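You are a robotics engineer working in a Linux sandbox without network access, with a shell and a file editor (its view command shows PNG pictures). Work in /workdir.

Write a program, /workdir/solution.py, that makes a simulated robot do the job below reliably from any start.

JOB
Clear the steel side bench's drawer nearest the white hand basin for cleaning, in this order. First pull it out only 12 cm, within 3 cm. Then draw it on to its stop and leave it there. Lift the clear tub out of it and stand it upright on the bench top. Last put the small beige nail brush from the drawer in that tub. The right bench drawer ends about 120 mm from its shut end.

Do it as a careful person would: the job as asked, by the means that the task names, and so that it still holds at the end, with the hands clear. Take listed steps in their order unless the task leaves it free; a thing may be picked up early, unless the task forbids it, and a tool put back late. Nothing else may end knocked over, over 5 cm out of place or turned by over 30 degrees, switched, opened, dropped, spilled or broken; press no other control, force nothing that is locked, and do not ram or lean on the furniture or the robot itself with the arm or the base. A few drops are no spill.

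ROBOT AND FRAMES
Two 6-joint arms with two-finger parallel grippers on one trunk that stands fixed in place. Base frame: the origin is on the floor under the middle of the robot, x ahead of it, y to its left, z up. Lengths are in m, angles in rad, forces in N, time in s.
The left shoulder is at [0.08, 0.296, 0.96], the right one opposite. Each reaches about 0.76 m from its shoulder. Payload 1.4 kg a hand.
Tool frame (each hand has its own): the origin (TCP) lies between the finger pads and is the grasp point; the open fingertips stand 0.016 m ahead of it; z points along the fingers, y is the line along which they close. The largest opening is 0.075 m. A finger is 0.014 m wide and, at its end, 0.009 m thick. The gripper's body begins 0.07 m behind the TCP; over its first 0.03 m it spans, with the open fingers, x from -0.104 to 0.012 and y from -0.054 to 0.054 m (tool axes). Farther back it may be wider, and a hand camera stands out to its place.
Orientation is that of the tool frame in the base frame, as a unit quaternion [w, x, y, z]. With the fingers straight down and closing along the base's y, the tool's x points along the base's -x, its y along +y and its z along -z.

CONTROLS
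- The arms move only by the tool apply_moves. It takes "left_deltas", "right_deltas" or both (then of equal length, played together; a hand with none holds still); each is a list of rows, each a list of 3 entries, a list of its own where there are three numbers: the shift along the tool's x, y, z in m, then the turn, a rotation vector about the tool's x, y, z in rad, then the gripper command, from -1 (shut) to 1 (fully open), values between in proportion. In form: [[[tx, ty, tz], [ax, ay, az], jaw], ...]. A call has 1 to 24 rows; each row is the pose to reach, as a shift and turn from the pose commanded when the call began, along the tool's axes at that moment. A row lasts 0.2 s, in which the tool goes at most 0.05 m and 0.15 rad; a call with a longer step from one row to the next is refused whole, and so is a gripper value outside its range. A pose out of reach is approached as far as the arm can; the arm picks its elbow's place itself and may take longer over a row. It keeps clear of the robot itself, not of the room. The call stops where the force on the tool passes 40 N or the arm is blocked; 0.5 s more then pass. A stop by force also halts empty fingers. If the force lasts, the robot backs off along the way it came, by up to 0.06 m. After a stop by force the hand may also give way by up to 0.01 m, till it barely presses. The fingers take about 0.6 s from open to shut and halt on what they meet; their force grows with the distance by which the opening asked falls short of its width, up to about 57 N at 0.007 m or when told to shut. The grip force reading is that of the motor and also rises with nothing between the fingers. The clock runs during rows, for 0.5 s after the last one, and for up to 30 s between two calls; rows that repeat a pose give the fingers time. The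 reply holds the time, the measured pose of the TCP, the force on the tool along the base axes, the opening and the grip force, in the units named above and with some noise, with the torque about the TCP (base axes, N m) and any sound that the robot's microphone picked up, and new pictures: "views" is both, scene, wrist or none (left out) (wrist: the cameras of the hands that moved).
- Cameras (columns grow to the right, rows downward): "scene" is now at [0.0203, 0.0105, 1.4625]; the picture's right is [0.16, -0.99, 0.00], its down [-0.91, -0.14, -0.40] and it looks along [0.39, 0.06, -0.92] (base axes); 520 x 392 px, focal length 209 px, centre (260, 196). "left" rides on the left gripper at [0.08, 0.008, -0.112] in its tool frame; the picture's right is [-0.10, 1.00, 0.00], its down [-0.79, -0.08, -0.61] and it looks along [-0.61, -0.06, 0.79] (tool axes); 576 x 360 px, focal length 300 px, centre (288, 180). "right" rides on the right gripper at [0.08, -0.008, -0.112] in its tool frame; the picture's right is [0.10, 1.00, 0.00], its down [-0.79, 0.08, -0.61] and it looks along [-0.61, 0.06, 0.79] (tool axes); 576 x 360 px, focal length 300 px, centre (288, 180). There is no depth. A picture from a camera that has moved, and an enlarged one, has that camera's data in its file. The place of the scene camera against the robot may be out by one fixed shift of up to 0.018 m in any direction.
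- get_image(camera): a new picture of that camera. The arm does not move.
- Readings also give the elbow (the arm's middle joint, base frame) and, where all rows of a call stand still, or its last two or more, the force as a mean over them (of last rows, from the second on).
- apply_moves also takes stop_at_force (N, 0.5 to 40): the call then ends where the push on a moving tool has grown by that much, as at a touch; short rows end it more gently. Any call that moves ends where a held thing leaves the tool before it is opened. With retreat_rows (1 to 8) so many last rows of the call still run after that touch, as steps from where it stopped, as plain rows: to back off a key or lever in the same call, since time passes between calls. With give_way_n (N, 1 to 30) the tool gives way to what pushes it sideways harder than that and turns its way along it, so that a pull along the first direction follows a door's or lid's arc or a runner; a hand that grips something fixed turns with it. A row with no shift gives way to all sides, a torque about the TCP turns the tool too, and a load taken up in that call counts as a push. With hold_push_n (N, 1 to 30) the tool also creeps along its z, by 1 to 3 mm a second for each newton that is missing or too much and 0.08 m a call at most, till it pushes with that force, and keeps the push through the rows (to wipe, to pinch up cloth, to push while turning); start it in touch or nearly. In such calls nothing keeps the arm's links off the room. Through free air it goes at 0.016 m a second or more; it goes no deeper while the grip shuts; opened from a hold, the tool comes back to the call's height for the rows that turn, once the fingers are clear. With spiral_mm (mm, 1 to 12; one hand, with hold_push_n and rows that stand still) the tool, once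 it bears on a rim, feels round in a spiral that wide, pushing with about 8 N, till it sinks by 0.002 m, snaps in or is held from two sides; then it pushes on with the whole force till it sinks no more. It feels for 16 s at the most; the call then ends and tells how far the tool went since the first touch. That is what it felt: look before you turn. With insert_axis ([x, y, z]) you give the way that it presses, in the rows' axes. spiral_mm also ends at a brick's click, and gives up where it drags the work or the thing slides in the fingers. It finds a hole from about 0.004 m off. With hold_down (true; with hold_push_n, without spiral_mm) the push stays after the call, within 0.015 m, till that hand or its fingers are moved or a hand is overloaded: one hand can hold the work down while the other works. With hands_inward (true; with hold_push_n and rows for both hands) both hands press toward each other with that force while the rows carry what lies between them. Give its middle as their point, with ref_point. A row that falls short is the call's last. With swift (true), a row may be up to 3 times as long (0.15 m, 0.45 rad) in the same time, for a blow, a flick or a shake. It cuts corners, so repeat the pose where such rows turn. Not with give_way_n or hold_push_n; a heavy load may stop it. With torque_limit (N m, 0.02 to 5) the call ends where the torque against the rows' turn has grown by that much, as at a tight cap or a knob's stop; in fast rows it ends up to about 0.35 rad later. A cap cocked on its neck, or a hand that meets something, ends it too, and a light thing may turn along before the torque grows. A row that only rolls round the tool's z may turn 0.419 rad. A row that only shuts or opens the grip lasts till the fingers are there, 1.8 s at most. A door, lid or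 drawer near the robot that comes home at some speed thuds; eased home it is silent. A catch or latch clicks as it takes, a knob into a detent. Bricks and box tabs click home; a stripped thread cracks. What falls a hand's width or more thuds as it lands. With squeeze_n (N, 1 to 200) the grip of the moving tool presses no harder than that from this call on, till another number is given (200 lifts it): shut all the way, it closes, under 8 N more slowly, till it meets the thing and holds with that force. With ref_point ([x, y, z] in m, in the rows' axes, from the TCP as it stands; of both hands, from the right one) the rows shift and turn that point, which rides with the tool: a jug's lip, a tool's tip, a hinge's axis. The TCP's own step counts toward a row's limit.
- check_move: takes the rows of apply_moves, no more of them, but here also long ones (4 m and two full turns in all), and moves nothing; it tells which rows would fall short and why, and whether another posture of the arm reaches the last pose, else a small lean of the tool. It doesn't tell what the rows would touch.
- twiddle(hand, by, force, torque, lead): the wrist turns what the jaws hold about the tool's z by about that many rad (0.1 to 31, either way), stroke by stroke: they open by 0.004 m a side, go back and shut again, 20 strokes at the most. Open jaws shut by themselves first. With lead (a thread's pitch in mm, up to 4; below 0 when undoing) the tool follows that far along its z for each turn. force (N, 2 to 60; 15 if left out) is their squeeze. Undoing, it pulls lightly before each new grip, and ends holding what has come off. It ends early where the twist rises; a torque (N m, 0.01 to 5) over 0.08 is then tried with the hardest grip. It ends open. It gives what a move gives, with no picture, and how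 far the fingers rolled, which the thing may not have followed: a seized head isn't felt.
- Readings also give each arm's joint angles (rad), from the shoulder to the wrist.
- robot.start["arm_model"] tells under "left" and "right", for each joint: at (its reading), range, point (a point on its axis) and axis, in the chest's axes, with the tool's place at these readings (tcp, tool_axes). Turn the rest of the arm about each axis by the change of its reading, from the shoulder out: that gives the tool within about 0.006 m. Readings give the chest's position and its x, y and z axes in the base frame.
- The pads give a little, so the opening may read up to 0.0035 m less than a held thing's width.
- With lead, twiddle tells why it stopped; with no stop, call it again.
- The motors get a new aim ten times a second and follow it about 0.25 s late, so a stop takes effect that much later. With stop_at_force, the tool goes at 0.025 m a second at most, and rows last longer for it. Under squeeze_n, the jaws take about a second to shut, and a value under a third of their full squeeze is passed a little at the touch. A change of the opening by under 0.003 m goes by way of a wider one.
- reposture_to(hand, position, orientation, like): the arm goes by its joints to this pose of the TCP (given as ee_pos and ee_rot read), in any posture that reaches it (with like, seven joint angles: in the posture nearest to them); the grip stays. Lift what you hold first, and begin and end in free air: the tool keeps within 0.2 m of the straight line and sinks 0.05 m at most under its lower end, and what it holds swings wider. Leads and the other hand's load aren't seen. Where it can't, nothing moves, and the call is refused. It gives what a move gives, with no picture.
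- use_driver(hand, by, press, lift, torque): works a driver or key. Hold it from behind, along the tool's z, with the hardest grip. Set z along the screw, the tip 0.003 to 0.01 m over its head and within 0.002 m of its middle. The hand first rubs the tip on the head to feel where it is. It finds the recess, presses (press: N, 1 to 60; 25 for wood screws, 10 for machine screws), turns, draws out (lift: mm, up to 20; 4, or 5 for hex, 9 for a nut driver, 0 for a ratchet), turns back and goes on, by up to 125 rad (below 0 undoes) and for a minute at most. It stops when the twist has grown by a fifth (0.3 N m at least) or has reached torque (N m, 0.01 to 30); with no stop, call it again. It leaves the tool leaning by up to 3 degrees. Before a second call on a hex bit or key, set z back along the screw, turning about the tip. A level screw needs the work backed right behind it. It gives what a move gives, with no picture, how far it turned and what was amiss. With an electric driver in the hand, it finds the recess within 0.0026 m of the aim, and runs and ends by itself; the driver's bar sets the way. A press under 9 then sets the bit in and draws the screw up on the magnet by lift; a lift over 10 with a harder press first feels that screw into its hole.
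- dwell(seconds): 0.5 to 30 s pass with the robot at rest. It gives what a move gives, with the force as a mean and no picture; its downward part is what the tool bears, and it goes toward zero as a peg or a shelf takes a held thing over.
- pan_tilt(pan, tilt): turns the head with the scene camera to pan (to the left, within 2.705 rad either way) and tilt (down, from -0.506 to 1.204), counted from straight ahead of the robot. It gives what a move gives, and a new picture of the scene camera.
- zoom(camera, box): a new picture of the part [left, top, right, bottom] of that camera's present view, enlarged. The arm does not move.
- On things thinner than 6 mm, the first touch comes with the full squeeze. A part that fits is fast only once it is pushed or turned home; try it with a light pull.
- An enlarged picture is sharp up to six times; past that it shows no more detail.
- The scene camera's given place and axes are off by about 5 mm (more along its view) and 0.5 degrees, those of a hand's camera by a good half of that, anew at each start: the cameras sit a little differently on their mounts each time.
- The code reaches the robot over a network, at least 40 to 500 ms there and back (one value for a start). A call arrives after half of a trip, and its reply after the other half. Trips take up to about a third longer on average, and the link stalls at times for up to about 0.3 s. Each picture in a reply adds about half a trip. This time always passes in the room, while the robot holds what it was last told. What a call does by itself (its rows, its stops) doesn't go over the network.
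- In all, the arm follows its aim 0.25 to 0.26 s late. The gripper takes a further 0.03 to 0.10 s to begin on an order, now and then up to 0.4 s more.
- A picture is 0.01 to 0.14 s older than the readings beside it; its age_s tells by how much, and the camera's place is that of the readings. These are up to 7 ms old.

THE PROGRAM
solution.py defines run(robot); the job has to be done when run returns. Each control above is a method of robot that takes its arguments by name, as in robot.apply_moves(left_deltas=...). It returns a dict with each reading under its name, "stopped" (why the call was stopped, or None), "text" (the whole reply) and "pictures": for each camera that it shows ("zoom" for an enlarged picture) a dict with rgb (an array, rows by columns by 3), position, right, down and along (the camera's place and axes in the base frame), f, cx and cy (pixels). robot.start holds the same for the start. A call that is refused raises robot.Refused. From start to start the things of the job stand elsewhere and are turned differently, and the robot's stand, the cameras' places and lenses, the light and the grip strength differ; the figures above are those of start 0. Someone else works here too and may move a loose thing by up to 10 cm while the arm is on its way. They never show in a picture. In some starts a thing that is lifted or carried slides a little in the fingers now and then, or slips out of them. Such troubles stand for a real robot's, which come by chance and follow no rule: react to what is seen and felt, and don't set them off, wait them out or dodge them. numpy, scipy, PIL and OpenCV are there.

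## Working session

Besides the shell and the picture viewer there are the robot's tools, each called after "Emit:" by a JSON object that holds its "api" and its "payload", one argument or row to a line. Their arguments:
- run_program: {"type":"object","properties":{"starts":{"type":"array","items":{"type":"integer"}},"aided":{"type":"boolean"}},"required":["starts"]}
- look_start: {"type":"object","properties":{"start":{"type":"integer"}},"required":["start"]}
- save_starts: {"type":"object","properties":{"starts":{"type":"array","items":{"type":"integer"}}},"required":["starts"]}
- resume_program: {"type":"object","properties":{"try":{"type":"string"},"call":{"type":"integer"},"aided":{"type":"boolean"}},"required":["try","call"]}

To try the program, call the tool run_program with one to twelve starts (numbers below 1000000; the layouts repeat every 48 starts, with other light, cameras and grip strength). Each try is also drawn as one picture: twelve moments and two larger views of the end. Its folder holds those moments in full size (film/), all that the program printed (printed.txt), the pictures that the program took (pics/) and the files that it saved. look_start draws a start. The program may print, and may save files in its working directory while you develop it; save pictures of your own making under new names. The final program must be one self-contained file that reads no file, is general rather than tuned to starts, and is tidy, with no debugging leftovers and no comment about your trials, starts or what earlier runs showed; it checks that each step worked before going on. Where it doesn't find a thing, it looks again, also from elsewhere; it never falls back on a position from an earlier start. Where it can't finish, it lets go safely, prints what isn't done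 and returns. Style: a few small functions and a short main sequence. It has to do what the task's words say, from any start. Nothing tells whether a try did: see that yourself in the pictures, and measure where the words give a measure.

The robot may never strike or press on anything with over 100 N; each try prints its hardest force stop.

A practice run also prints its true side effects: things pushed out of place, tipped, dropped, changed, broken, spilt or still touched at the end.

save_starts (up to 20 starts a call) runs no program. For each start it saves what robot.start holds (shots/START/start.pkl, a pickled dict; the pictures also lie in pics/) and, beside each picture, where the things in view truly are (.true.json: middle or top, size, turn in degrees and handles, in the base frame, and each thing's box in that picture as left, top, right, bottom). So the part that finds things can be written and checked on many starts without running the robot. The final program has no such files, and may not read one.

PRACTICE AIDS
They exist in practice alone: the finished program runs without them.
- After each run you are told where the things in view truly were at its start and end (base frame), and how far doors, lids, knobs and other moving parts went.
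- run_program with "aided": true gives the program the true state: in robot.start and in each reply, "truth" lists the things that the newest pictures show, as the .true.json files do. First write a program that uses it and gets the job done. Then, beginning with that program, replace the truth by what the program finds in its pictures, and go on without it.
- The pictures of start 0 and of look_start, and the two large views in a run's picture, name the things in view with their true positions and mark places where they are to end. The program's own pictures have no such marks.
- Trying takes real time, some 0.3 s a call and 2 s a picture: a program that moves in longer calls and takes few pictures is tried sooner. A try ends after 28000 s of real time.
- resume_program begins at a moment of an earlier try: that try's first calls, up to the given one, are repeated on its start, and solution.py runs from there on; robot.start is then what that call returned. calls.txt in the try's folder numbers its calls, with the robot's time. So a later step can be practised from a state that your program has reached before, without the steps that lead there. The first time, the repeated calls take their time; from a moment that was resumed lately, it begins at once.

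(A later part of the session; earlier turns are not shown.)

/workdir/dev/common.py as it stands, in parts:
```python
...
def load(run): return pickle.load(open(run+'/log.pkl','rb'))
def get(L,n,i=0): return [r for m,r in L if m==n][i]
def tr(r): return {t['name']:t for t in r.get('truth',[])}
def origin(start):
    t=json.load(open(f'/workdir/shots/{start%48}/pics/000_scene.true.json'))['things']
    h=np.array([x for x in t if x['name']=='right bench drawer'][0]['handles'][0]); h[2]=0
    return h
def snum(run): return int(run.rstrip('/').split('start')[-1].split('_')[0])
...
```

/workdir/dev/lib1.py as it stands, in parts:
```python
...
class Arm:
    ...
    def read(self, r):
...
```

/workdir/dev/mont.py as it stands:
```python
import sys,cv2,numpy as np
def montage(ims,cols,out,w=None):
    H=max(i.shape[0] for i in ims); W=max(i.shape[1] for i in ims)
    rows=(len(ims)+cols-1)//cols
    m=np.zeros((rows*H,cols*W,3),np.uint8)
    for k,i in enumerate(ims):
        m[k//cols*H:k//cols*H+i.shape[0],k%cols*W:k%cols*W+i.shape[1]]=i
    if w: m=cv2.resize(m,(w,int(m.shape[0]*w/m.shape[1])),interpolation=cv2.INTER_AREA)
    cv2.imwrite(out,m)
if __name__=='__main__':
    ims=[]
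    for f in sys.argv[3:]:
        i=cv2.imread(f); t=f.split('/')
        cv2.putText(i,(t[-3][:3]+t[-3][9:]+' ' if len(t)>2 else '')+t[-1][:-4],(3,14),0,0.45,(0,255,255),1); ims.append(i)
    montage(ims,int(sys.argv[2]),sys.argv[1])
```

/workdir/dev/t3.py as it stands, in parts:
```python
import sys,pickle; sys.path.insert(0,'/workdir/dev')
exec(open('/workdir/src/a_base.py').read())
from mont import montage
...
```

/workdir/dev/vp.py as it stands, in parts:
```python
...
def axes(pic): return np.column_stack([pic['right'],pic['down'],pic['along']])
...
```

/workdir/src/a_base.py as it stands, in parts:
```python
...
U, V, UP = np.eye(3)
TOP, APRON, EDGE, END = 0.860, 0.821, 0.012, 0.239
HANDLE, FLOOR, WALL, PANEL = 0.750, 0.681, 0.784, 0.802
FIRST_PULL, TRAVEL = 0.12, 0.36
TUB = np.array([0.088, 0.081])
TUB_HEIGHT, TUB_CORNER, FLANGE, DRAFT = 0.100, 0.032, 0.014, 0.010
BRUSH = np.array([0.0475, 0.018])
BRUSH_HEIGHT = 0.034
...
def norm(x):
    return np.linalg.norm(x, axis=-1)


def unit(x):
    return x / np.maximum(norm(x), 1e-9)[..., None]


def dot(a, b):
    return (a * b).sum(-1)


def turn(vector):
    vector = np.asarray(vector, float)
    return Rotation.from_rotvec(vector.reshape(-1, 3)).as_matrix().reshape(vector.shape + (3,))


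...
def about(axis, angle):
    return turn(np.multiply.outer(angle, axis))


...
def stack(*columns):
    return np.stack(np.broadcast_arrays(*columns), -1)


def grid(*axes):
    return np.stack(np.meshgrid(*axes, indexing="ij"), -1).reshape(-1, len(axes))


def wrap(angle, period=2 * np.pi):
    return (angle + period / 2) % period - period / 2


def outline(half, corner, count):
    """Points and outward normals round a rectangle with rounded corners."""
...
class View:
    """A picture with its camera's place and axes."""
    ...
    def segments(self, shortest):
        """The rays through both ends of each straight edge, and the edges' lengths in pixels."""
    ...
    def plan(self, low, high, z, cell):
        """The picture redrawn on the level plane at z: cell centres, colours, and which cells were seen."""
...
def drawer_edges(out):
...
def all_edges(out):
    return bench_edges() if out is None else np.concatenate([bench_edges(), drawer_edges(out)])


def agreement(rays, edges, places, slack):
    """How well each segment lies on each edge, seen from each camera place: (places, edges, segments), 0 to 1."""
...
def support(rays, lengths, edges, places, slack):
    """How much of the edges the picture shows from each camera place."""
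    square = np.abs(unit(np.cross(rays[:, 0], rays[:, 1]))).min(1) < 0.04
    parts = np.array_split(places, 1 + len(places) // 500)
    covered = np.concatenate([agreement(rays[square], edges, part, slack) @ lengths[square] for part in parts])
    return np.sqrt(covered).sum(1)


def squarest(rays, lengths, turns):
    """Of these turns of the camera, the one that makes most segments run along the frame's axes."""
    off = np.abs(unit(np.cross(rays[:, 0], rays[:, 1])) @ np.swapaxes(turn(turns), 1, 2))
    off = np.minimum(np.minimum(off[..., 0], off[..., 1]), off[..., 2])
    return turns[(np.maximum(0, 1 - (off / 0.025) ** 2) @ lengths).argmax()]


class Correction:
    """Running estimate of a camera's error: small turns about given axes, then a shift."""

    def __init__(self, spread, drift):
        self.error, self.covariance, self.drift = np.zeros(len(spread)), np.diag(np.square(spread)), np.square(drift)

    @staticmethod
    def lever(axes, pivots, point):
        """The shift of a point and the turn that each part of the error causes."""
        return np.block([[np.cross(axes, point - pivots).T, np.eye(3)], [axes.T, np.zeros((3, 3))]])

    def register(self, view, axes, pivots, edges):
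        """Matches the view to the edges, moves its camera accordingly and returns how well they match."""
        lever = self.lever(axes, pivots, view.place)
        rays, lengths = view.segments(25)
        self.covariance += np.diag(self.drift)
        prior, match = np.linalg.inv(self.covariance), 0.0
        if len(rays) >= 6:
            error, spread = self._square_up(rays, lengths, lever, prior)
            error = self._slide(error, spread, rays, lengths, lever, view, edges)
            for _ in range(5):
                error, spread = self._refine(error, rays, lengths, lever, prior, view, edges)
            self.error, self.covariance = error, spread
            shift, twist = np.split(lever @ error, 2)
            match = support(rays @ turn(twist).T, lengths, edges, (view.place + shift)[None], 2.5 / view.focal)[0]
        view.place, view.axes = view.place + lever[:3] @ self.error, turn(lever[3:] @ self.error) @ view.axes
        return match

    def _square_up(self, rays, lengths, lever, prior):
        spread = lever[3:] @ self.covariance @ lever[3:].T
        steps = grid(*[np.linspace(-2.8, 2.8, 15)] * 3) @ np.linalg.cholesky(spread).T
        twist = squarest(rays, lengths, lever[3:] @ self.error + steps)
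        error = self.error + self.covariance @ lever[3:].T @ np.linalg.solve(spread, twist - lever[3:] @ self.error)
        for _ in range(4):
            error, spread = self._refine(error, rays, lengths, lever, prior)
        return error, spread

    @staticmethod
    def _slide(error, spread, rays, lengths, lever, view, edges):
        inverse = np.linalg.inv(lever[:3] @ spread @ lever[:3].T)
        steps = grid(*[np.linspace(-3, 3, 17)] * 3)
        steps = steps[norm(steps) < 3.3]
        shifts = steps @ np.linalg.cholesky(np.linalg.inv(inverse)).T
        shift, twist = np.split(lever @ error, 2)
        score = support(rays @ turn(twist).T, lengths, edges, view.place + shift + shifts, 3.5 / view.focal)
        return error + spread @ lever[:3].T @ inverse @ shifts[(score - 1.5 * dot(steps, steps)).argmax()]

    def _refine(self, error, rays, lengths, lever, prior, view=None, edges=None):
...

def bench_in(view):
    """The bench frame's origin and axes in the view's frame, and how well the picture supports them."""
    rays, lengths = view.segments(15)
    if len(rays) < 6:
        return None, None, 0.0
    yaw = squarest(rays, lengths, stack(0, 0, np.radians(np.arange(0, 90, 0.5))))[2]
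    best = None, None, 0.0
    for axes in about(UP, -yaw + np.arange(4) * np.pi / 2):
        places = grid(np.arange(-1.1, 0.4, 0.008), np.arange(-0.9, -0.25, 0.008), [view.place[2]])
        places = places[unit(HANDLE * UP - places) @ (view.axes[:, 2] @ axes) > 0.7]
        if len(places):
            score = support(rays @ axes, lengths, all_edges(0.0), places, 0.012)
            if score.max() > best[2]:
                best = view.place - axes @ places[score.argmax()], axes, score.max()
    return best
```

View /workdir/view/a.png

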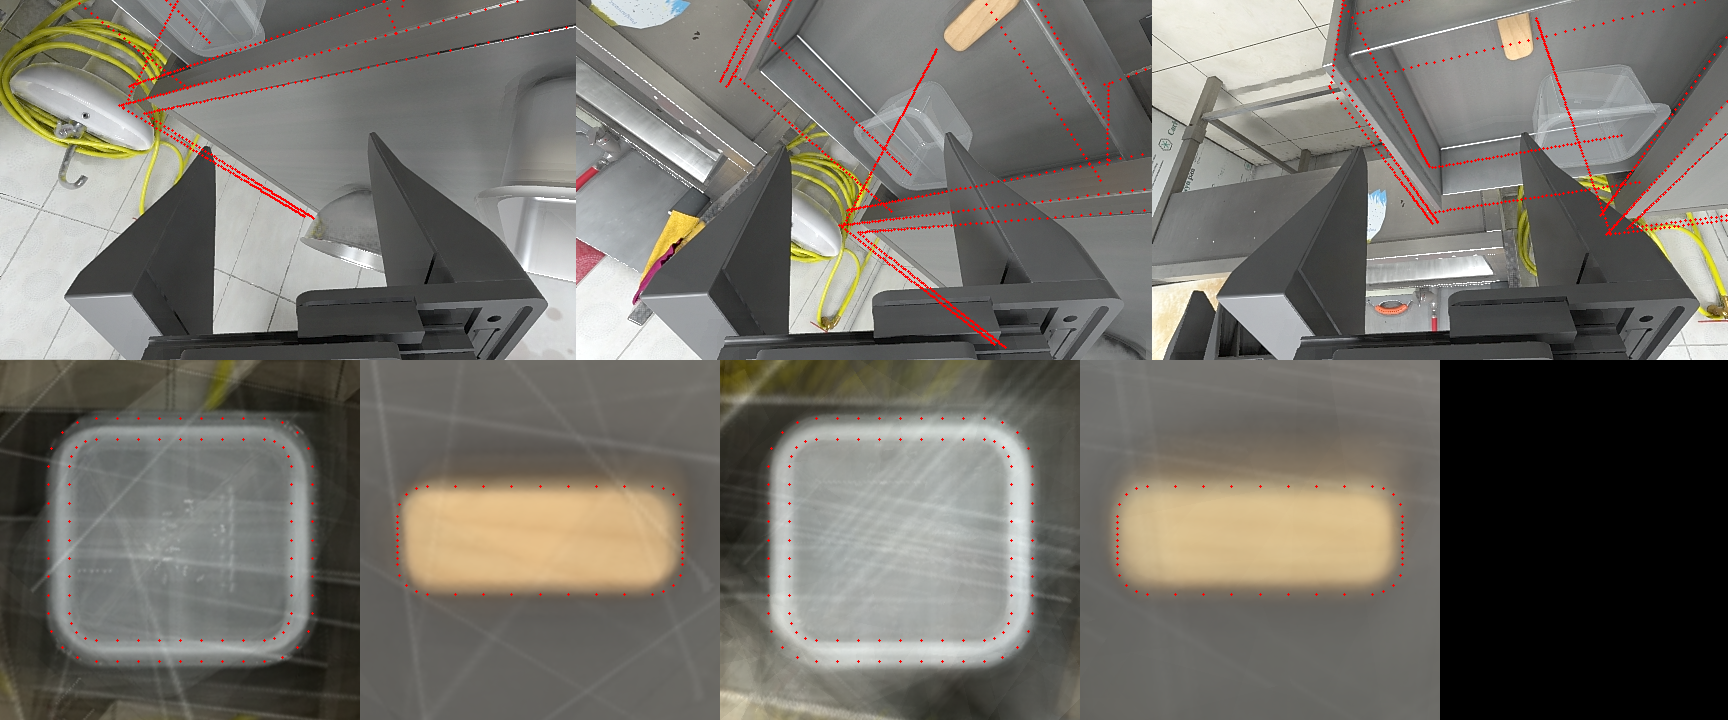

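```bash
cd /workdir; python3 - <<'E'
s=open('src/a_base.py').read()
s=s.replace("TUB_CORNER, FLANGE, DRAFT = 0.100, 0.032,","TUB_CORNER, FLANGE, DRAFT = 0.100, 0.035,")
a=s.index("class Correction:"); b=s.index("def bench_in(")
s=s[:a]+'''def lever(axes, pivots, point):
    """The shift of a point and the turn that come of small turns about these axes and of a shift."""
    return np.block([[np.cross(axes, point - pivots).T, np.eye(3)], [axes.T, np.zeros((3, 3))]])


class Match:
    """One picture's segments against the edges; the camera's error acts on its pose through a lever matrix."""

    def __init__(self, view, edges, effect):
        self.view, self.edges, self.shift, self.twist = view, edges, effect[:3], effect[3:]
        self.rays, self.lengths = view.segments(25)

    def solve(self, prior, spread):
        """The best error near a prior one: its support in the picture, the error and its covariance."""
        if len(self.rays) < 6:
            return 0.0, prior, spread
        steps = grid(*[np.linspace(-3, 3, 15)] * 3)
        steps = steps[norm(steps) < 3.3]
        tried = prior + steps @ self._span(self.twist, spread)
        error = tried[squareness(self.rays, self.lengths, tried @ self.twist.T).argmax()]
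        for _ in range(4):
            error, left = self._refine(error, prior, spread, [self._directions])
        tried = error + steps @ self._span(self.shift, left)
        error = tried[(self._support(error, tried, 3.5) - 1.5 * dot(steps, steps)).argmax()]
        for _ in range(5):
            error, left = self._refine(error, prior, spread, [self._directions, self._offsets])
        return self._support(error, error[None], 2.5)[0], error, left

    @staticmethod
    def _span(effect, spread):
        return np.linalg.solve(np.linalg.cholesky(effect @ spread @ effect.T), effect @ spread)

    def _turned(self, error):
        return self.rays @ turn(self.twist @ error).T

    def _support(self, error, tried, pixels):
        places = self.view.place + tried @ self.shift.T
        return support(self._turned(error), self.lengths, self.edges, places, pixels / self.view.focal)

    def _refine(self, error, prior, spread, terms):
        off, slope, weight = (np.concatenate(part) for part in zip(*(term(error) for term in terms)))
        left = np.linalg.inv(np.linalg.inv(spread) + slope.T @ (slope * weight[:, None]))
        return error - left @ (slope.T @ (weight * off) + np.linalg.solve(spread, error - prior)), left

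    def _directions(self, error):
        rays = self._turned(error)
        normals = unit(np.cross(rays[:, 0], rays[:, 1]))
        along = np.eye(3)[np.abs(normals).argmin(1)]
        off = dot(normals, along)
        return off, np.cross(normals, along) @ self.twist, (self.lengths / 0.8 / (1 + (off / 0.008) ** 2)) ** 2

    def _offsets(self, error):
        rays, place = self._turned(error), self.view.place + self.shift @ error
        fit = agreement(rays, self.edges, place[None], 4 / self.view.focal)[0]
        edge, segment = np.nonzero((fit > 0) & (fit == fit.max(0)))
        direction, middle = unit(self.edges[edge, 1] - self.edges[edge, 0]), unit(rays[segment].mean(1))
        normals = np.cross(self.edges[edge, 0] - place, direction)
        sight = middle * (norm(normals) / norm(np.cross(middle, direction)))[:, None]
        normals, share = unit(normals), fit[edge, segment] * self.lengths[segment]
        weight = share / (60 + np.bincount(edge, share, len(self.edges))[edge]) / 0.0015 ** 2
        return dot(normals, sight), normals @ self.shift + np.cross(sight, normals) @ self.twist, weight


class Correction:
    """Running estimate of a camera's error: small turns about given axes, then a shift."""

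    def __init__(self, degrees, metres):
        self.first = np.diag(np.square(np.r_[np.radians(degrees), [metres] * 3]))
        self.drift = np.diag(np.square([0.003] * len(degrees) + [0.0025] * 3))
        self.error, self.spread = np.zeros(len(self.first)), self.first

    def register(self, view, axes, pivots, edges):
        """Moves the view's camera to where the edges fit, and returns how much of them the picture shows."""
        match = Match(view, edges, lever(axes, pivots, view.place))
        held, afresh = match.solve(self.error, self.spread + self.drift), match.solve(0 * self.error, self.first)
        shown, self.error, self.spread = afresh if afresh[0] > 1.15 * held[0] + 5 else held
        view.place, view.axes = view.place + match.shift @ self.error, turn(match.twist @ self.error) @ view.axes
        return shown


'''+s[b:]
a=s.index("def squarest("); b=s.index("def lever(")
s=s[:a]+'''def squareness(rays, lengths, turns):
    """How much of the segments runs along the frame's axes after each of these turns of the camera."""
    off = np.abs(unit(np.cross(rays[:, 0], rays[:, 1])) @ turn(turns))
    off = np.minimum(np.minimum(off[..., 0], off[..., 1]), off[..., 2])
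    return np.maximum(0, 1 - (off / 0.025) ** 2) @ lengths


'''+s[b:]
s=s.replace("@ turn(turns))","@ turn(-turns))")
s=s.replace('''    yaw = squarest(rays, lengths, stack(0, 0, np.radians(np.arange(0, 90, 0.5))))[2]
''','''    yaws = np.radians(np.arange(0, 90, 0.5))
    yaw = yaws[squareness(rays, lengths, stack(0, 0, yaws)).argmax()]
''')
open('src/a_base.py','w').write(s)
E
cat > src/c_find.py <<'E'


# ---------------------------------------------------------------- finding the things

def fit_outline(points, image, seen, contour, normals, contrast):
    """Slides and turns a contour over a plan: the share of it that lies on edges, and its foot point and yaw."""
    cell = points[0, 1, 0] - points[0, 0, 0]
    slopes = np.dstack(np.gradient(cv2.GaussianBlur(image, (0, 0), 1.0))[::-1])
    slopes *= (cv2.erode(seen.astype(np.uint8), np.ones((5, 5))) / (contrast + norm(slopes)))[..., None]
    reach = int(norm(contour).max() / cell) + 2
    best = -1.0, None, 0.0
    for yaw in np.radians(np.arange(0, 180, 3)):
        kernel = np.zeros((2 * reach + 1, 2 * reach + 1, 2), np.float32)
        column, row, _ = (np.rint(contour @ about(UP, yaw).T / cell).astype(int) + reach).T
        np.add.at(kernel, (row, column), -(normals @ about(UP, yaw).T)[:, :2] / len(contour))
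        score = sum(cv2.filter2D(slopes[..., i], -1, kernel[..., i], borderType=cv2.BORDER_CONSTANT) for i in (0, 1))
        if score.max() > best[0]:
            best = score.max(), points.reshape(-1, 3)[score.argmax()], yaw
    return best


def in_sight(view, points, floor):
    """Which points at the level of things on this floor are neither behind the drawer's walls nor under the bench top."""
    if floor > WALL:
        return (points[..., 1] > EDGE - 0.06) & (points[..., 0] < END + 0.06)

    def crossing(z):
        return points + (view.place - points) * np.clip((z - points[..., 2:]) / (view.place[2] - points[..., 2:]), 0, 1)

    inside = [(np.abs(p[..., 0]) < 0.183) & (p[..., 1] > 0.051 - TRAVEL) for p in (points, crossing(WALL), crossing(PANEL))]
    clear = [crossing(z)[..., 1] < EDGE for z in (APRON, TOP)]
    return inside[0] & inside[1] & (inside[2] | (crossing(PANEL)[..., 1] > 0.051 - TRAVEL)) & clear[0] & clear[1]


def level_plan(view, floor, height):
    """The plan of the open drawer or of the bench top's right part, at a height above its floor."""
    low, high = ((-0.2, -0.33), (0.2, 0.12)) if floor < WALL else ((-0.3, -0.05), (0.3, 0.45))
    points, colours, seen = view.plan(low, high, floor + height, 0.002)
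    return points, colours, seen & in_sight(view, points, floor)


def tub_in(view, floor):
    """The upright tub on this floor, by its pale flange: the score, its foot point and its yaw."""
    points, colours, seen = level_plan(view, floor, TUB_HEIGHT)
    outer, normals = outline(TUB, TUB_CORNER, 14)
    score, rim, yaw = fit_outline(points, np.log(colours.mean(2) + 10), seen, np.r_[outer, outer - FLANGE * normals],
                                  np.r_[normals, -normals], 0.02)
    return score, rim - TUB_HEIGHT * UP, yaw


def woodiness(colours, seen):
    """How near each cell's colour is to pale wood, 0 to 1, allowing for the camera's colour cast."""
    balanced = (colours + 5) / np.median(colours[seen] + 5, 0) if seen.any() else colours + 5
    red, green, blue = np.moveaxis(balanced / balanced.sum(2, keepdims=True), 2, 0)
    return np.clip((red - blue - 0.05) / 0.08, 0, 1) * (green > blue) * (red - green > 0.12 * (red - blue))


def brush_in(view, floor):
    """The brush on this floor, by its wooden back: the score, its foot point and its yaw."""
    height = BRUSH_HEIGHT - 0.004
    points, colours, seen = level_plan(view, floor, height)
    wood = cv2.GaussianBlur(woodiness(colours, seen).astype(np.float32), (0, 0), 1.0)
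    score, back, yaw = fit_outline(points, wood, seen, *outline(BRUSH, 0.012, 8), 0.08)
    return score, back - height * UP, yaw


def drawer_travel(view):
    """How far the drawer stands out."""
    rays, lengths = view.segments(25)
    outs = np.arange(0.052, TRAVEL + 0.02, 0.002)
    fronts = drawer_edges(TRAVEL)[:4]
    shown = support(rays, lengths, fronts, view.place - np.outer(TRAVEL - outs, V), 2.5 / view.focal)
    return outs[shown.argmax()], shown.max()


class Clutter:
    """What stands on the bench top: everything there that is not plain steel."""

    CELL, LOW, HIGH, HEIGHT = 0.004, (-0.62, -0.1), (0.36, 0.62), 0.10

    def __init__(self, view):
        points, colours, seen = view.plan(self.LOW, self.HIGH, TOP, self.CELL)
        smooth = cv2.GaussianBlur(np.log(colours + 10), (0, 0), 1.0)
        rough = np.hypot(*np.gradient(smooth, axis=(0, 1))).max(2) > 0.018
        sheet = (points[..., 1] > 0.056) & (points[..., 0] < 0.19)
        plain = cv2.morphologyEx((sheet & seen & ~rough).astype(np.uint8), cv2.MORPH_OPEN, self._disc(0.02))
        labels = cv2.connectedComponents(plain)[1]
        main = np.bincount(labels[(points[..., 0] > -0.2) & (points[..., 1] < 0.25)], minlength=2)[1:].argmax() + 1
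        covered = cv2.morphologyEx((sheet & (labels != main)).astype(np.uint8), cv2.MORPH_OPEN, self._disc(0.008))
        scales = (view.place[2] - TOP) / (view.place[2] - TOP - np.linspace(0, self.HEIGHT, 12))
        tall = cv2.dilate(covered, self._disc(0.03)) & self._scaled(covered, view.place, scales[-1])
        behind = np.max([self._scaled(tall, view.place, 1 / scale) for scale in scales], 0)
        self.taken = tall | (covered & (1 - cv2.dilate(behind, self._disc(0.008))))
        self.room = self.CELL * (cv2.distanceTransform(1 - self.taken, cv2.DIST_L2, 5)
                                 - cv2.distanceTransform(self.taken, cv2.DIST_L2, 5))

    def _disc(self, radius):
        return cv2.getStructuringElement(cv2.MORPH_ELLIPSE, (2 * round(radius / self.CELL) + 1,) * 2)

    def _scaled(self, mask, eye, scale):
        column, row = (1 - scale) * (eye[:2] - self.LOW) / self.CELL
        return cv2.warpAffine(mask, np.array([[scale, 0, column], [0, scale, row]]), mask.shape[::-1],
                              flags=cv2.INTER_NEAREST | cv2.WARP_INVERSE_MAP)

    def gap(self, points):
        cells = np.clip((points[..., :2] - self.LOW) / self.CELL, 0, np.array(self.room.shape[::-1]) - 1).astype(int)
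        return np.maximum(self.room[cells[..., 1], cells[..., 0]], points[..., 2] - TOP - self.HEIGHT - 0.01)
E
cat > dev/t4.py <<'E'
import sys,pickle,json,time,glob; sys.path.insert(0,'/workdir/dev')
exec(''.join(open('/workdir/src/'+f).read() for f in ('a_base.py','b_chain.py','c_find.py')))
import common as C
from mont import montage
ims=[]
def err(f,t): return '%.2f(%.0f,%.0f,%.0f)'%(f[0],*(1000*(f[1][:2]-t[:2])),np.degrees(wrap(f[2]-t[2],np.pi)))
for run in sorted(glob.glob('runs/009*7')+glob.glob('runs/007*')):
    L=C.load(run); O=C.origin(C.snum(run))
    o,ax,sc=bench_in(View(C.get(L,'z3')['pictures']['zoom']))
    head=Correction([0.6]*3,0.012)
    T=C.tr(C.get(L,'head2')); s=T['right bench drawer']['now']
    tub=np.r_[((np.array(T['clear tub']['centre'])-O)@C.BR)[:2],np.radians(T['clear tub']['yaw']+45)]
    br=np.r_[((np.array(T['nail brush']['centre'])-O)@C.BR)[:2],np.radians(T['nail brush']['yaw']+45)]
    out=[]
    for n in ('z3','p12z','zd','zb'):
        r=C.get(L,n); v=View(r['pictures']['zoom'],o,ax)
        m=head.register(v,np.eye(3),np.tile(v.place,(3,1)),all_edges({'z3':0,'p12z':None}.get(n,s)))
        if n!='zb': out.append('out %.3f/%.0f'%drawer_travel(v)+' (%.3f)'%C.tr(r)['right bench drawer']['now'])
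        if n=='zd': out+=['tub',err(tub_in(v,FLOOR),tub),'brush',err(brush_in(v,FLOOR),br)]
        if n=='zb':
            out+=['none %.2f %.2f'%(tub_in(v,TOP)[0],brush_in(v,TOP)[0])]
            c=Clutter(v); im=v.plan(c.LOW,c.HIGH,TOP,c.CELL)[1][:,:,::-1].astype(np.uint8).copy()
            im[...,2][c.taken>0]+=50
            cv2.rectangle(im,(int((-0.567+0.62)/0.004),int(0.166/0.004)),(int((-0.241+0.62)/0.004),int(0.431/0.004)),(0,255,0),1)
            ims.append(cv2.resize(im[::-1],None,fx=1.5,fy=1.5))
    print(run[5:],*out)
montage(ims,5,'view/a.png')
E
export OPENBLAS_NUM_THREADS=1; time python3 dev/t4.py
```

```text
007_start14 out 0.084/28 (0.000) out 0.118/49 (0.117) out 0.358/44 (0.358) tub 0.58(-5,-1,1) brush 0.73(-3,0,0) none 0.23 0.05
007_start19 out 0.086/23 (0.000) out 0.114/45 (0.114) out 0.362/39 (0.360) tub 0.55(-8,-3,-0) brush 0.50(-0,3,3) none 0.23 0.07
007_start2 out 0.092/25 (0.000) out 0.118/56 (0.117) out 0.360/43 (0.360) tub 0.65(-4,-3,0) brush 0.70(-2,-1,-2) none 0.25 0.07
007_start20 out 0.090/25 (0.000) out 0.114/50 (0.114) out 0.360/44 (0.360) tub 0.64(-6,-2,0) brush 0.65(-6,-1,0) none 0.23 0.09
007_start21 out 0.084/20 (0.000) out 0.102/50 (0.104) out 0.360/29 (0.359) tub 0.50(-8,-3,1) brush 0.52(-1,-0,4) none 0.23 0.03
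007_start26 out 0.100/27 (0.000) out 0.112/46 (0.113) out 0.360/53 (0.360) tub 0.67(-5,-3,1) brush 0.48(-8,-6,-2) none 0.22 0.19
007_start3 out 0.092/26 (0.000) out 0.116/45 (0.117) out 0.360/46 (0.360) tub 0.51(-3,-2,-3) brush 0.49(1,0,4) none 0.23 0.11
007_start36 out 0.096/27 (0.000) out 0.116/44 (0.119) out 0.360/41 (0.360) tub 0.64(-5,-5,0) brush 0.68(-4,-2,-2) none 0.23 0.08
007_start4 out 0.084/24 (0.000) out 0.118/41 (0.118) out 0.362/38 (0.360) tub 0.61(-6,-1,-1) brush 0.69(-1,-0,-4) none 0.23 0.09
007_start42 out 0.100/26 (0.000) out 0.106/41 (0.110) out 0.360/45 (0.360) tub 0.56(-4,-4,1) brush 0.43(0,0,-3) none 0.21 0.05
007_start44 out 0.086/22 (0.000) out 0.118/43 (0.116) out 0.362/34 (0.360) tub 0.63(-6,-1,1) brush 0.36(16,7,-51) none 0.22 0.07
007_start5 out 0.086/23 (0.000) out 0.114/47 (0.113) out 0.362/36 (0.360) tub 0.58(-5,-3,1) brush 0.43(2,3,3) none 0.22 0.19
009_start7 out 0.084/25 (0.000) out 0.114/51 (0.115) out 0.360/38 (0.360) tub 0.54(-6,-0,1) brush 0.65(-2,-1,0) none 0.23 0.13
real	1m48.033s
user	1m44.059s
sys	0m1.264s
```

View /workdir/view/a.png

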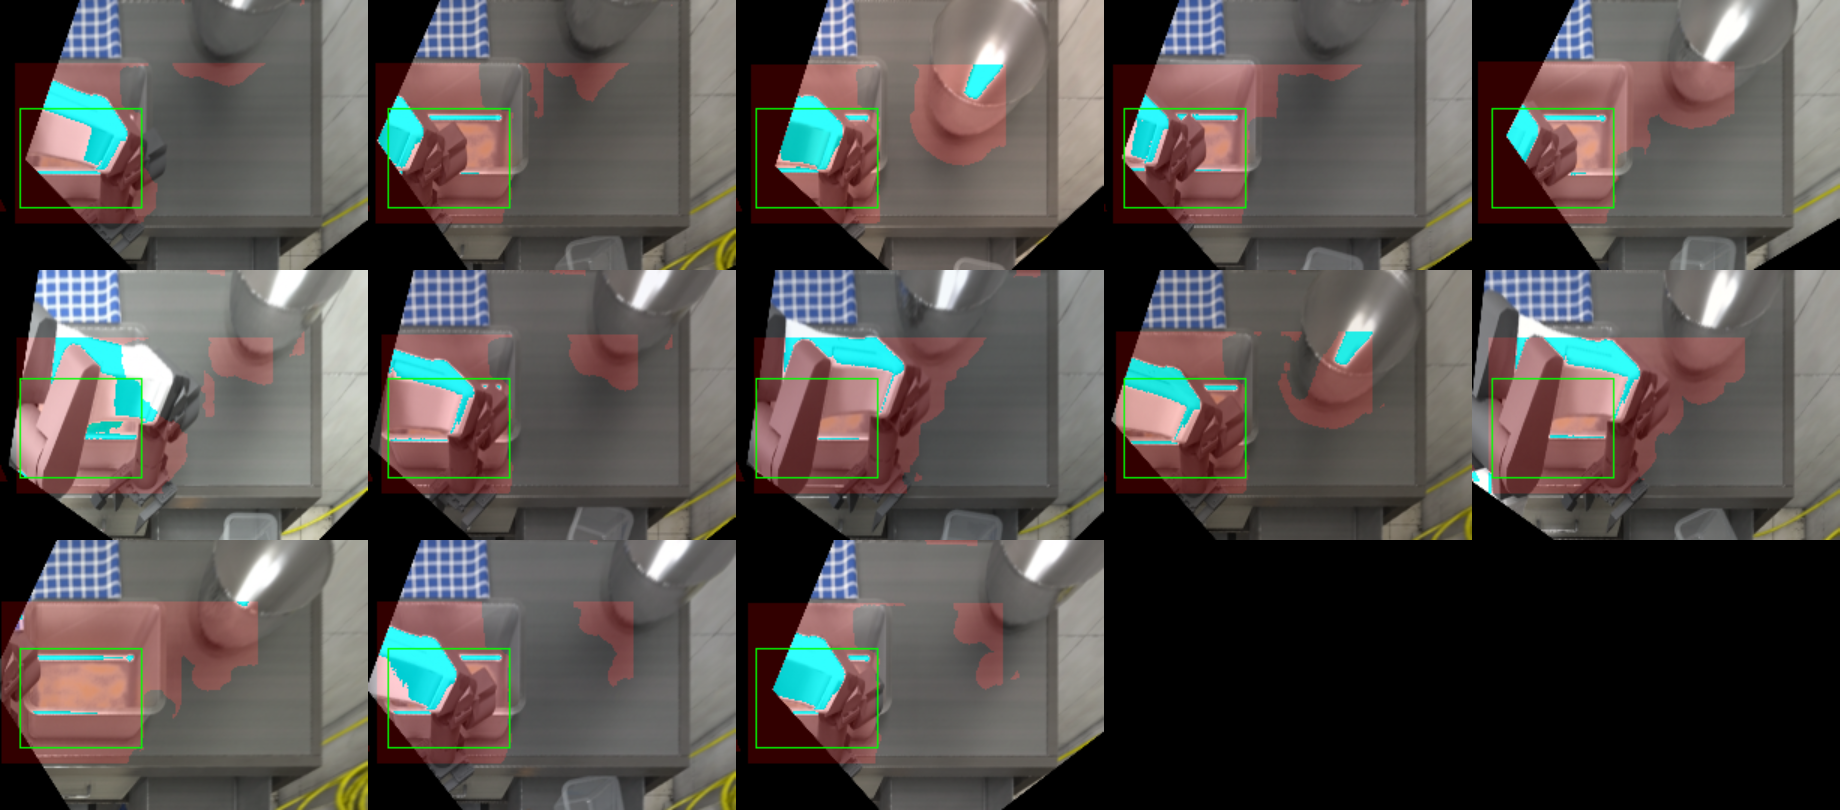

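```bash
cd /workdir; ls; ls src dev runs | head -100; wc -l src/* dev/*.py; cat src/a_base.py
```

```text
dev
pics
runs
shots
solution.py
src
start0
view
dev:
ba.pkl
ba.py
ba2.py
ba3.py
ba4.py
ba5.py
common.py
e1.py
e2.py
e3.py
e4.py
e5.py
g.py
g2.py
lib0.py
lib1.py
lm.py
mont.py
reach.py
summ.py
t1.py
t2.py
t3.py
t4.py
tips.py
views.pkl
vp.py

runs:
002_start1
005_start0
006_start0
006_start1
007_start14
007_start19
007_start2
007_start20
007_start21
007_start26
007_start3
007_start36
007_start4
007_start42
007_start44
007_start5
008_start26
009_start14
009_start21
009_start26
009_start7

src:
a_base.py
b_chain.py
c_find.py
  268 src/a_base.py
   57 src/b_chain.py
  107 src/c_find.py
   32 dev/ba.py
   57 dev/ba2.py
   17 dev/ba3.py
   47 dev/ba4.py
   24 dev/ba5.py
   26 dev/common.py
   22 dev/e1.py
   51 dev/e2.py
   54 dev/e3.py
   22 dev/e4.py
   76 dev/e5.py
   24 dev/g.py
   11 dev/g2.py
   58 dev/lib0.py
   67 dev/lib1.py
   16 dev/lm.py
   15 dev/mont.py
   20 dev/reach.py
   17 dev/summ.py
   11 dev/t1.py
   30 dev/t2.py
   37 dev/t3.py
   27 dev/t4.py
   12 dev/tips.py
   33 dev/vp.py
 1238 total
"""Open the side bench's right drawer in two pulls, stand its tub on the bench, put its nail brush in the tub.

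Places are given in the bench's frame: u along its front to the right, v into it, z up from the floor,
with the origin under the handle of the shut drawer. Every picture is first matched to the bench's
edges, which corrects the camera's pose and, for a hand's camera, the pose that the arm reports.
"""
import cv2
import numpy as np
from scipy.spatial.transform import Rotation

U, V, UP = np.eye(3)

TOP, APRON, EDGE, END = 0.860, 0.821, 0.012, 0.239
HANDLE, FLOOR, WALL, PANEL = 0.750, 0.681, 0.784, 0.802
FIRST_PULL, TRAVEL = 0.12, 0.36
TUB = np.array([0.088, 0.081])
TUB_HEIGHT, TUB_CORNER, FLANGE, DRAFT = 0.100, 0.035, 0.014, 0.010
BRUSH = np.array([0.0475, 0.018])
BRUSH_HEIGHT = 0.034


class Failed(Exception):
    """A step that could not be completed."""


# ---------------------------------------------------------------- geometry

def norm(x):
    return np.linalg.norm(x, axis=-1)


def unit(x):
    return x / np.maximum(norm(x), 1e-9)[..., None]


def dot(a, b):
    return (a * b).sum(-1)


def turn(vector):
    vector = np.asarray(vector, float)
    return Rotation.from_rotvec(vector.reshape(-1, 3)).as_matrix().reshape(vector.shape + (3,))


def turn_of(matrix):
    return Rotation.from_matrix(matrix.reshape(-1, 3, 3)).as_rotvec().reshape(matrix.shape[:-1])


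def about(axis, angle):
    return turn(np.multiply.outer(angle, axis))


def apply(matrix, vector):
    return (matrix @ np.asarray(vector)[..., None])[..., 0]


def stack(*columns):
    return np.stack(np.broadcast_arrays(*columns), -1)


def grid(*axes):
    return np.stack(np.meshgrid(*axes, indexing="ij"), -1).reshape(-1, len(axes))


def wrap(angle, period=2 * np.pi):
    return (angle + period / 2) % period - period / 2


def outline(half, corner, count):
    """Points and outward normals round a rectangle with rounded corners."""
    quarter = [(half[0], y, 0.0) for y in np.linspace(0, half[1] - corner, count)[:-1]]
    for angle in np.linspace(0, np.pi / 2, count):
        quarter.append((*(half - corner + corner * np.array([np.cos(angle), np.sin(angle)])), angle))
    quarter += [(x, half[1], np.pi / 2) for x in np.linspace(half[0] - corner, 0, count)[1:]]
    x, y, angle = np.array(quarter).T
    flips = grid([1, -1], [1, -1], [0])[:, None]
    return (stack(x, y, 0) * flips).reshape(-1, 3), (stack(np.cos(angle), np.sin(angle), 0) * flips).reshape(-1, 3)


# ---------------------------------------------------------------- pictures and the bench's edges

class View:
    """A picture with its camera's place and axes."""

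    def __init__(self, picture, origin=np.zeros(3), axes=np.eye(3)):
        self.rgb = np.ascontiguousarray(picture["rgb"])
        self.focal, self.centre = picture["f"], np.array([picture["cx"], picture["cy"]]) - 0.5
        self.place = (np.array(picture["position"]) - origin) @ axes
        self.axes = axes.T @ Rotation.from_matrix(stack(picture["right"], picture["down"], picture["along"])).as_matrix()
        self.seen = np.ones(self.rgb.shape[:2], np.uint8)

    def pixel(self, points):
        local = (points - self.place) @ self.axes
        return self.centre + self.focal * local[..., :2] / np.maximum(local[..., 2:], 1e-3)

    def ray(self, pixels):
        flat = (pixels - self.centre) / self.focal
        return unit(stack(flat[..., 0], flat[..., 1], 1.0) @ self.axes.T)

    def hide(self, centres, radii):
        """Marks what lies behind these balls as unseen."""
        depths = (centres - self.place) @ self.axes[:, 2]
        for pixel, radius, depth in zip(self.pixel(centres), radii, depths):
            if depth > 0.03:
                cv2.circle(self.seen, pixel.astype(int).tolist(), int(self.focal * radius / depth), 0, -1)

    def segments(self, shortest):
        """The rays through both ends of each straight edge, and the edges' lengths in pixels."""
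        grey = cv2.createCLAHE(3.0, (4, 4)).apply(cv2.cvtColor(self.rgb, cv2.COLOR_RGB2GRAY))
        found = cv2.createLineSegmentDetector().detect(grey)[0]
        ends = np.zeros((0, 2, 2)) if found is None else found.reshape(-1, 2, 2).astype(float)
        lengths = norm(ends[:, 0] - ends[:, 1])
        column, row = np.clip(ends.mean(1), 0, np.array(grey.shape[::-1]) - 1).astype(int).T
        keep = (lengths > shortest) & (self.seen[row, column] > 0)
        return self.ray(ends[keep]), lengths[keep]

    def plan(self, low, high, z, cell):
        """The picture redrawn on the level plane at z: cell centres, colours, and which cells were seen."""
        u, v = np.meshgrid(np.arange(low[0], high[0], cell), np.arange(low[1], high[1], cell))
        points = stack(u, v, z)
        pixels = self.pixel(points).astype(np.float32)
        blur = 0.4 * cell * self.focal / norm(points.mean((0, 1)) - self.place)
        colours = cv2.remap(cv2.GaussianBlur(self.rgb, (0, 0), max(blur, 0.4)), pixels, None, cv2.INTER_LINEAR)
        return points, colours.astype(np.float32), cv2.remap(self.seen, pixels, None, cv2.INTER_NEAREST) > 0


def bench_edges():
    return np.array([
        [(-0.9, EDGE, TOP), (END, EDGE, TOP)], [(-0.9, 0.040, TOP + 0.001), (0.206, 0.040, TOP + 0.001)],
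        [(-0.9, EDGE, APRON), (END, EDGE, APRON)], [(END, EDGE, TOP), (END, 0.62, TOP)],
        [(0.206, 0.040, TOP + 0.001), (0.206, 0.62, TOP + 0.001)], [(END - 0.004, 0.018, 0.2), (END - 0.004, 0.018, TOP)],
        [(-0.6, 0.037, 0.663), (-0.2, 0.037, 0.663)], [(-0.205, 0.037, 0.663), (-0.205, 0.037, PANEL)]])


def drawer_edges(out):
    face, back = 0.037 - out, 0.049 - out
    edges = [[(-0.2, face, 0.663), (0.2, face, 0.663)], [(-0.198, face, 0.663), (-0.198, face, PANEL)]]
    if out > 0.05:
        edges += [[(-0.2, v, PANEL), (0.2, v, PANEL)] for v in (face, back)]
        edges += [[(u, back, z), (u, 0.08, z)] for u, z in ((-0.185, WALL), (0.185, WALL), (0.177, 0.682), (-0.185, 0.674))]
    return np.array(edges)


def all_edges(out):
    return bench_edges() if out is None else np.concatenate([bench_edges(), drawer_edges(out)])


def agreement(rays, edges, places, slack):
    """How well each segment lies on each edge, seen from each camera place: (places, edges, segments), 0 to 1."""
    first, last = (unit(edges[:, end] - places[:, None]).astype(np.float32) for end in (0, 1))
    rays = rays.astype(np.float32)
    normals, middles = unit(np.cross(first, last)), rays.mean(1).T
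    within = (np.cross(normals, first) @ middles > 0) & (np.cross(last, normals) @ middles > 0)
    off = np.maximum(np.abs(normals @ rays[:, 0].T), np.abs(normals @ rays[:, 1].T))
    return within * np.maximum(0, 1 - (off / np.float32(slack)) ** 2)


def support(rays, lengths, edges, places, slack):
    """How much of the edges the picture shows from each camera place."""
    square = np.abs(unit(np.cross(rays[:, 0], rays[:, 1]))).min(1) < 0.04
    parts = np.array_split(places, 1 + len(places) // 500)
    covered = np.concatenate([agreement(rays[square], edges, part, slack) @ lengths[square] for part in parts])
    return np.sqrt(covered).sum(1)


def squareness(rays, lengths, turns):
    """How much of the segments runs along the frame's axes after each of these turns of the camera."""
    off = np.abs(unit(np.cross(rays[:, 0], rays[:, 1])) @ turn(-turns))
    off = np.minimum(np.minimum(off[..., 0], off[..., 1]), off[..., 2])
    return np.maximum(0, 1 - (off / 0.025) ** 2) @ lengths


def lever(axes, pivots, point):
    """The shift of a point and the turn that come of small turns about these axes and of a shift."""
    return np.block([[np.cross(axes, point - pivots).T, np.eye(3)], [axes.T, np.zeros((3, 3))]])


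class Match:
    """One picture's segments against the edges; the camera's error acts on its pose through a lever matrix."""

    def __init__(self, view, edges, effect):
        self.view, self.edges, self.shift, self.twist = view, edges, effect[:3], effect[3:]
        self.rays, self.lengths = view.segments(25)

    def solve(self, prior, spread):
        """The best error near a prior one: its support in the picture, the error and its covariance."""
        if len(self.rays) < 6:
            return 0.0, prior, spread
        steps = grid(*[np.linspace(-3, 3, 15)] * 3)
        steps = steps[norm(steps) < 3.3]
        tried = prior + steps @ self._span(self.twist, spread)
        error = tried[squareness(self.rays, self.lengths, tried @ self.twist.T).argmax()]
        for _ in range(4):
            error, left = self._refine(error, prior, spread, [self._directions])
        tried = error + steps @ self._span(self.shift, left)
        error = tried[(self._support(error, tried, 3.5) - 1.5 * dot(steps, steps)).argmax()]
        for _ in range(5):
            error, left = self._refine(error, prior, spread, [self._directions, self._offsets])
        return self._support(error, error[None], 2.5)[0], error, left

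    @staticmethod
    def _span(effect, spread):
        return np.linalg.solve(np.linalg.cholesky(effect @ spread @ effect.T), effect @ spread)

    def _turned(self, error):
        return self.rays @ turn(self.twist @ error).T

    def _support(self, error, tried, pixels):
        places = self.view.place + tried @ self.shift.T
        return support(self._turned(error), self.lengths, self.edges, places, pixels / self.view.focal)

    def _refine(self, error, prior, spread, terms):
        off, slope, weight = (np.concatenate(part) for part in zip(*(term(error) for term in terms)))
        left = np.linalg.inv(np.linalg.inv(spread) + slope.T @ (slope * weight[:, None]))
        return error - left @ (slope.T @ (weight * off) + np.linalg.solve(spread, error - prior)), left

    def _directions(self, error):
        rays = self._turned(error)
        normals = unit(np.cross(rays[:, 0], rays[:, 1]))
        along = np.eye(3)[np.abs(normals).argmin(1)]
        off = dot(normals, along)
        return off, np.cross(normals, along) @ self.twist, (self.lengths / 0.8 / (1 + (off / 0.008) ** 2)) ** 2

    def _offsets(self, error):
        rays, place = self._turned(error), self.view.place + self.shift @ error
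        fit = agreement(rays, self.edges, place[None], 4 / self.view.focal)[0]
        edge, segment = np.nonzero((fit > 0) & (fit == fit.max(0)))
        direction, middle = unit(self.edges[edge, 1] - self.edges[edge, 0]), unit(rays[segment].mean(1))
        normals = np.cross(self.edges[edge, 0] - place, direction)
        sight = middle * (norm(normals) / norm(np.cross(middle, direction)))[:, None]
        normals, share = unit(normals), fit[edge, segment] * self.lengths[segment]
        weight = share / (60 + np.bincount(edge, share, len(self.edges))[edge]) / 0.0015 ** 2
        return dot(normals, sight), normals @ self.shift + np.cross(sight, normals) @ self.twist, weight


class Correction:
    """Running estimate of a camera's error: small turns about given axes, then a shift."""

    def __init__(self, degrees, metres):
        self.first = np.diag(np.square(np.r_[np.radians(degrees), [metres] * 3]))
        self.drift = np.diag(np.square([0.003] * len(degrees) + [0.0025] * 3))
        self.error, self.spread = np.zeros(len(self.first)), self.first

    def register(self, view, axes, pivots, edges):
        """Moves the view's camera to where the edges fit, and returns how much of them the picture shows."""
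        match = Match(view, edges, lever(axes, pivots, view.place))
        held, afresh = match.solve(self.error, self.spread + self.drift), match.solve(0 * self.error, self.first)
        shown, self.error, self.spread = afresh if afresh[0] > 1.15 * held[0] + 5 else held
        view.place, view.axes = view.place + match.shift @ self.error, turn(match.twist @ self.error) @ view.axes
        return shown


def bench_in(view):
    """The bench frame's origin and axes in the view's frame, and how well the picture supports them."""
    rays, lengths = view.segments(15)
    if len(rays) < 6:
        return None, None, 0.0
    yaws = np.radians(np.arange(0, 90, 0.5))
    yaw = yaws[squareness(rays, lengths, stack(0, 0, yaws)).argmax()]
    best = None, None, 0.0
    for axes in about(UP, -yaw + np.arange(4) * np.pi / 2):
        places = grid(np.arange(-1.1, 0.4, 0.008), np.arange(-0.9, -0.25, 0.008), [view.place[2]])
        places = places[unit(HANDLE * UP - places) @ (view.axes[:, 2] @ axes) > 0.7]
        if len(places):
            score = support(rays @ axes, lengths, all_edges(0.0), places, 0.012)
            if score.max() > best[2]:
                best = view.place - axes @ places[score.argmax()], axes, score.max()
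    return best
```

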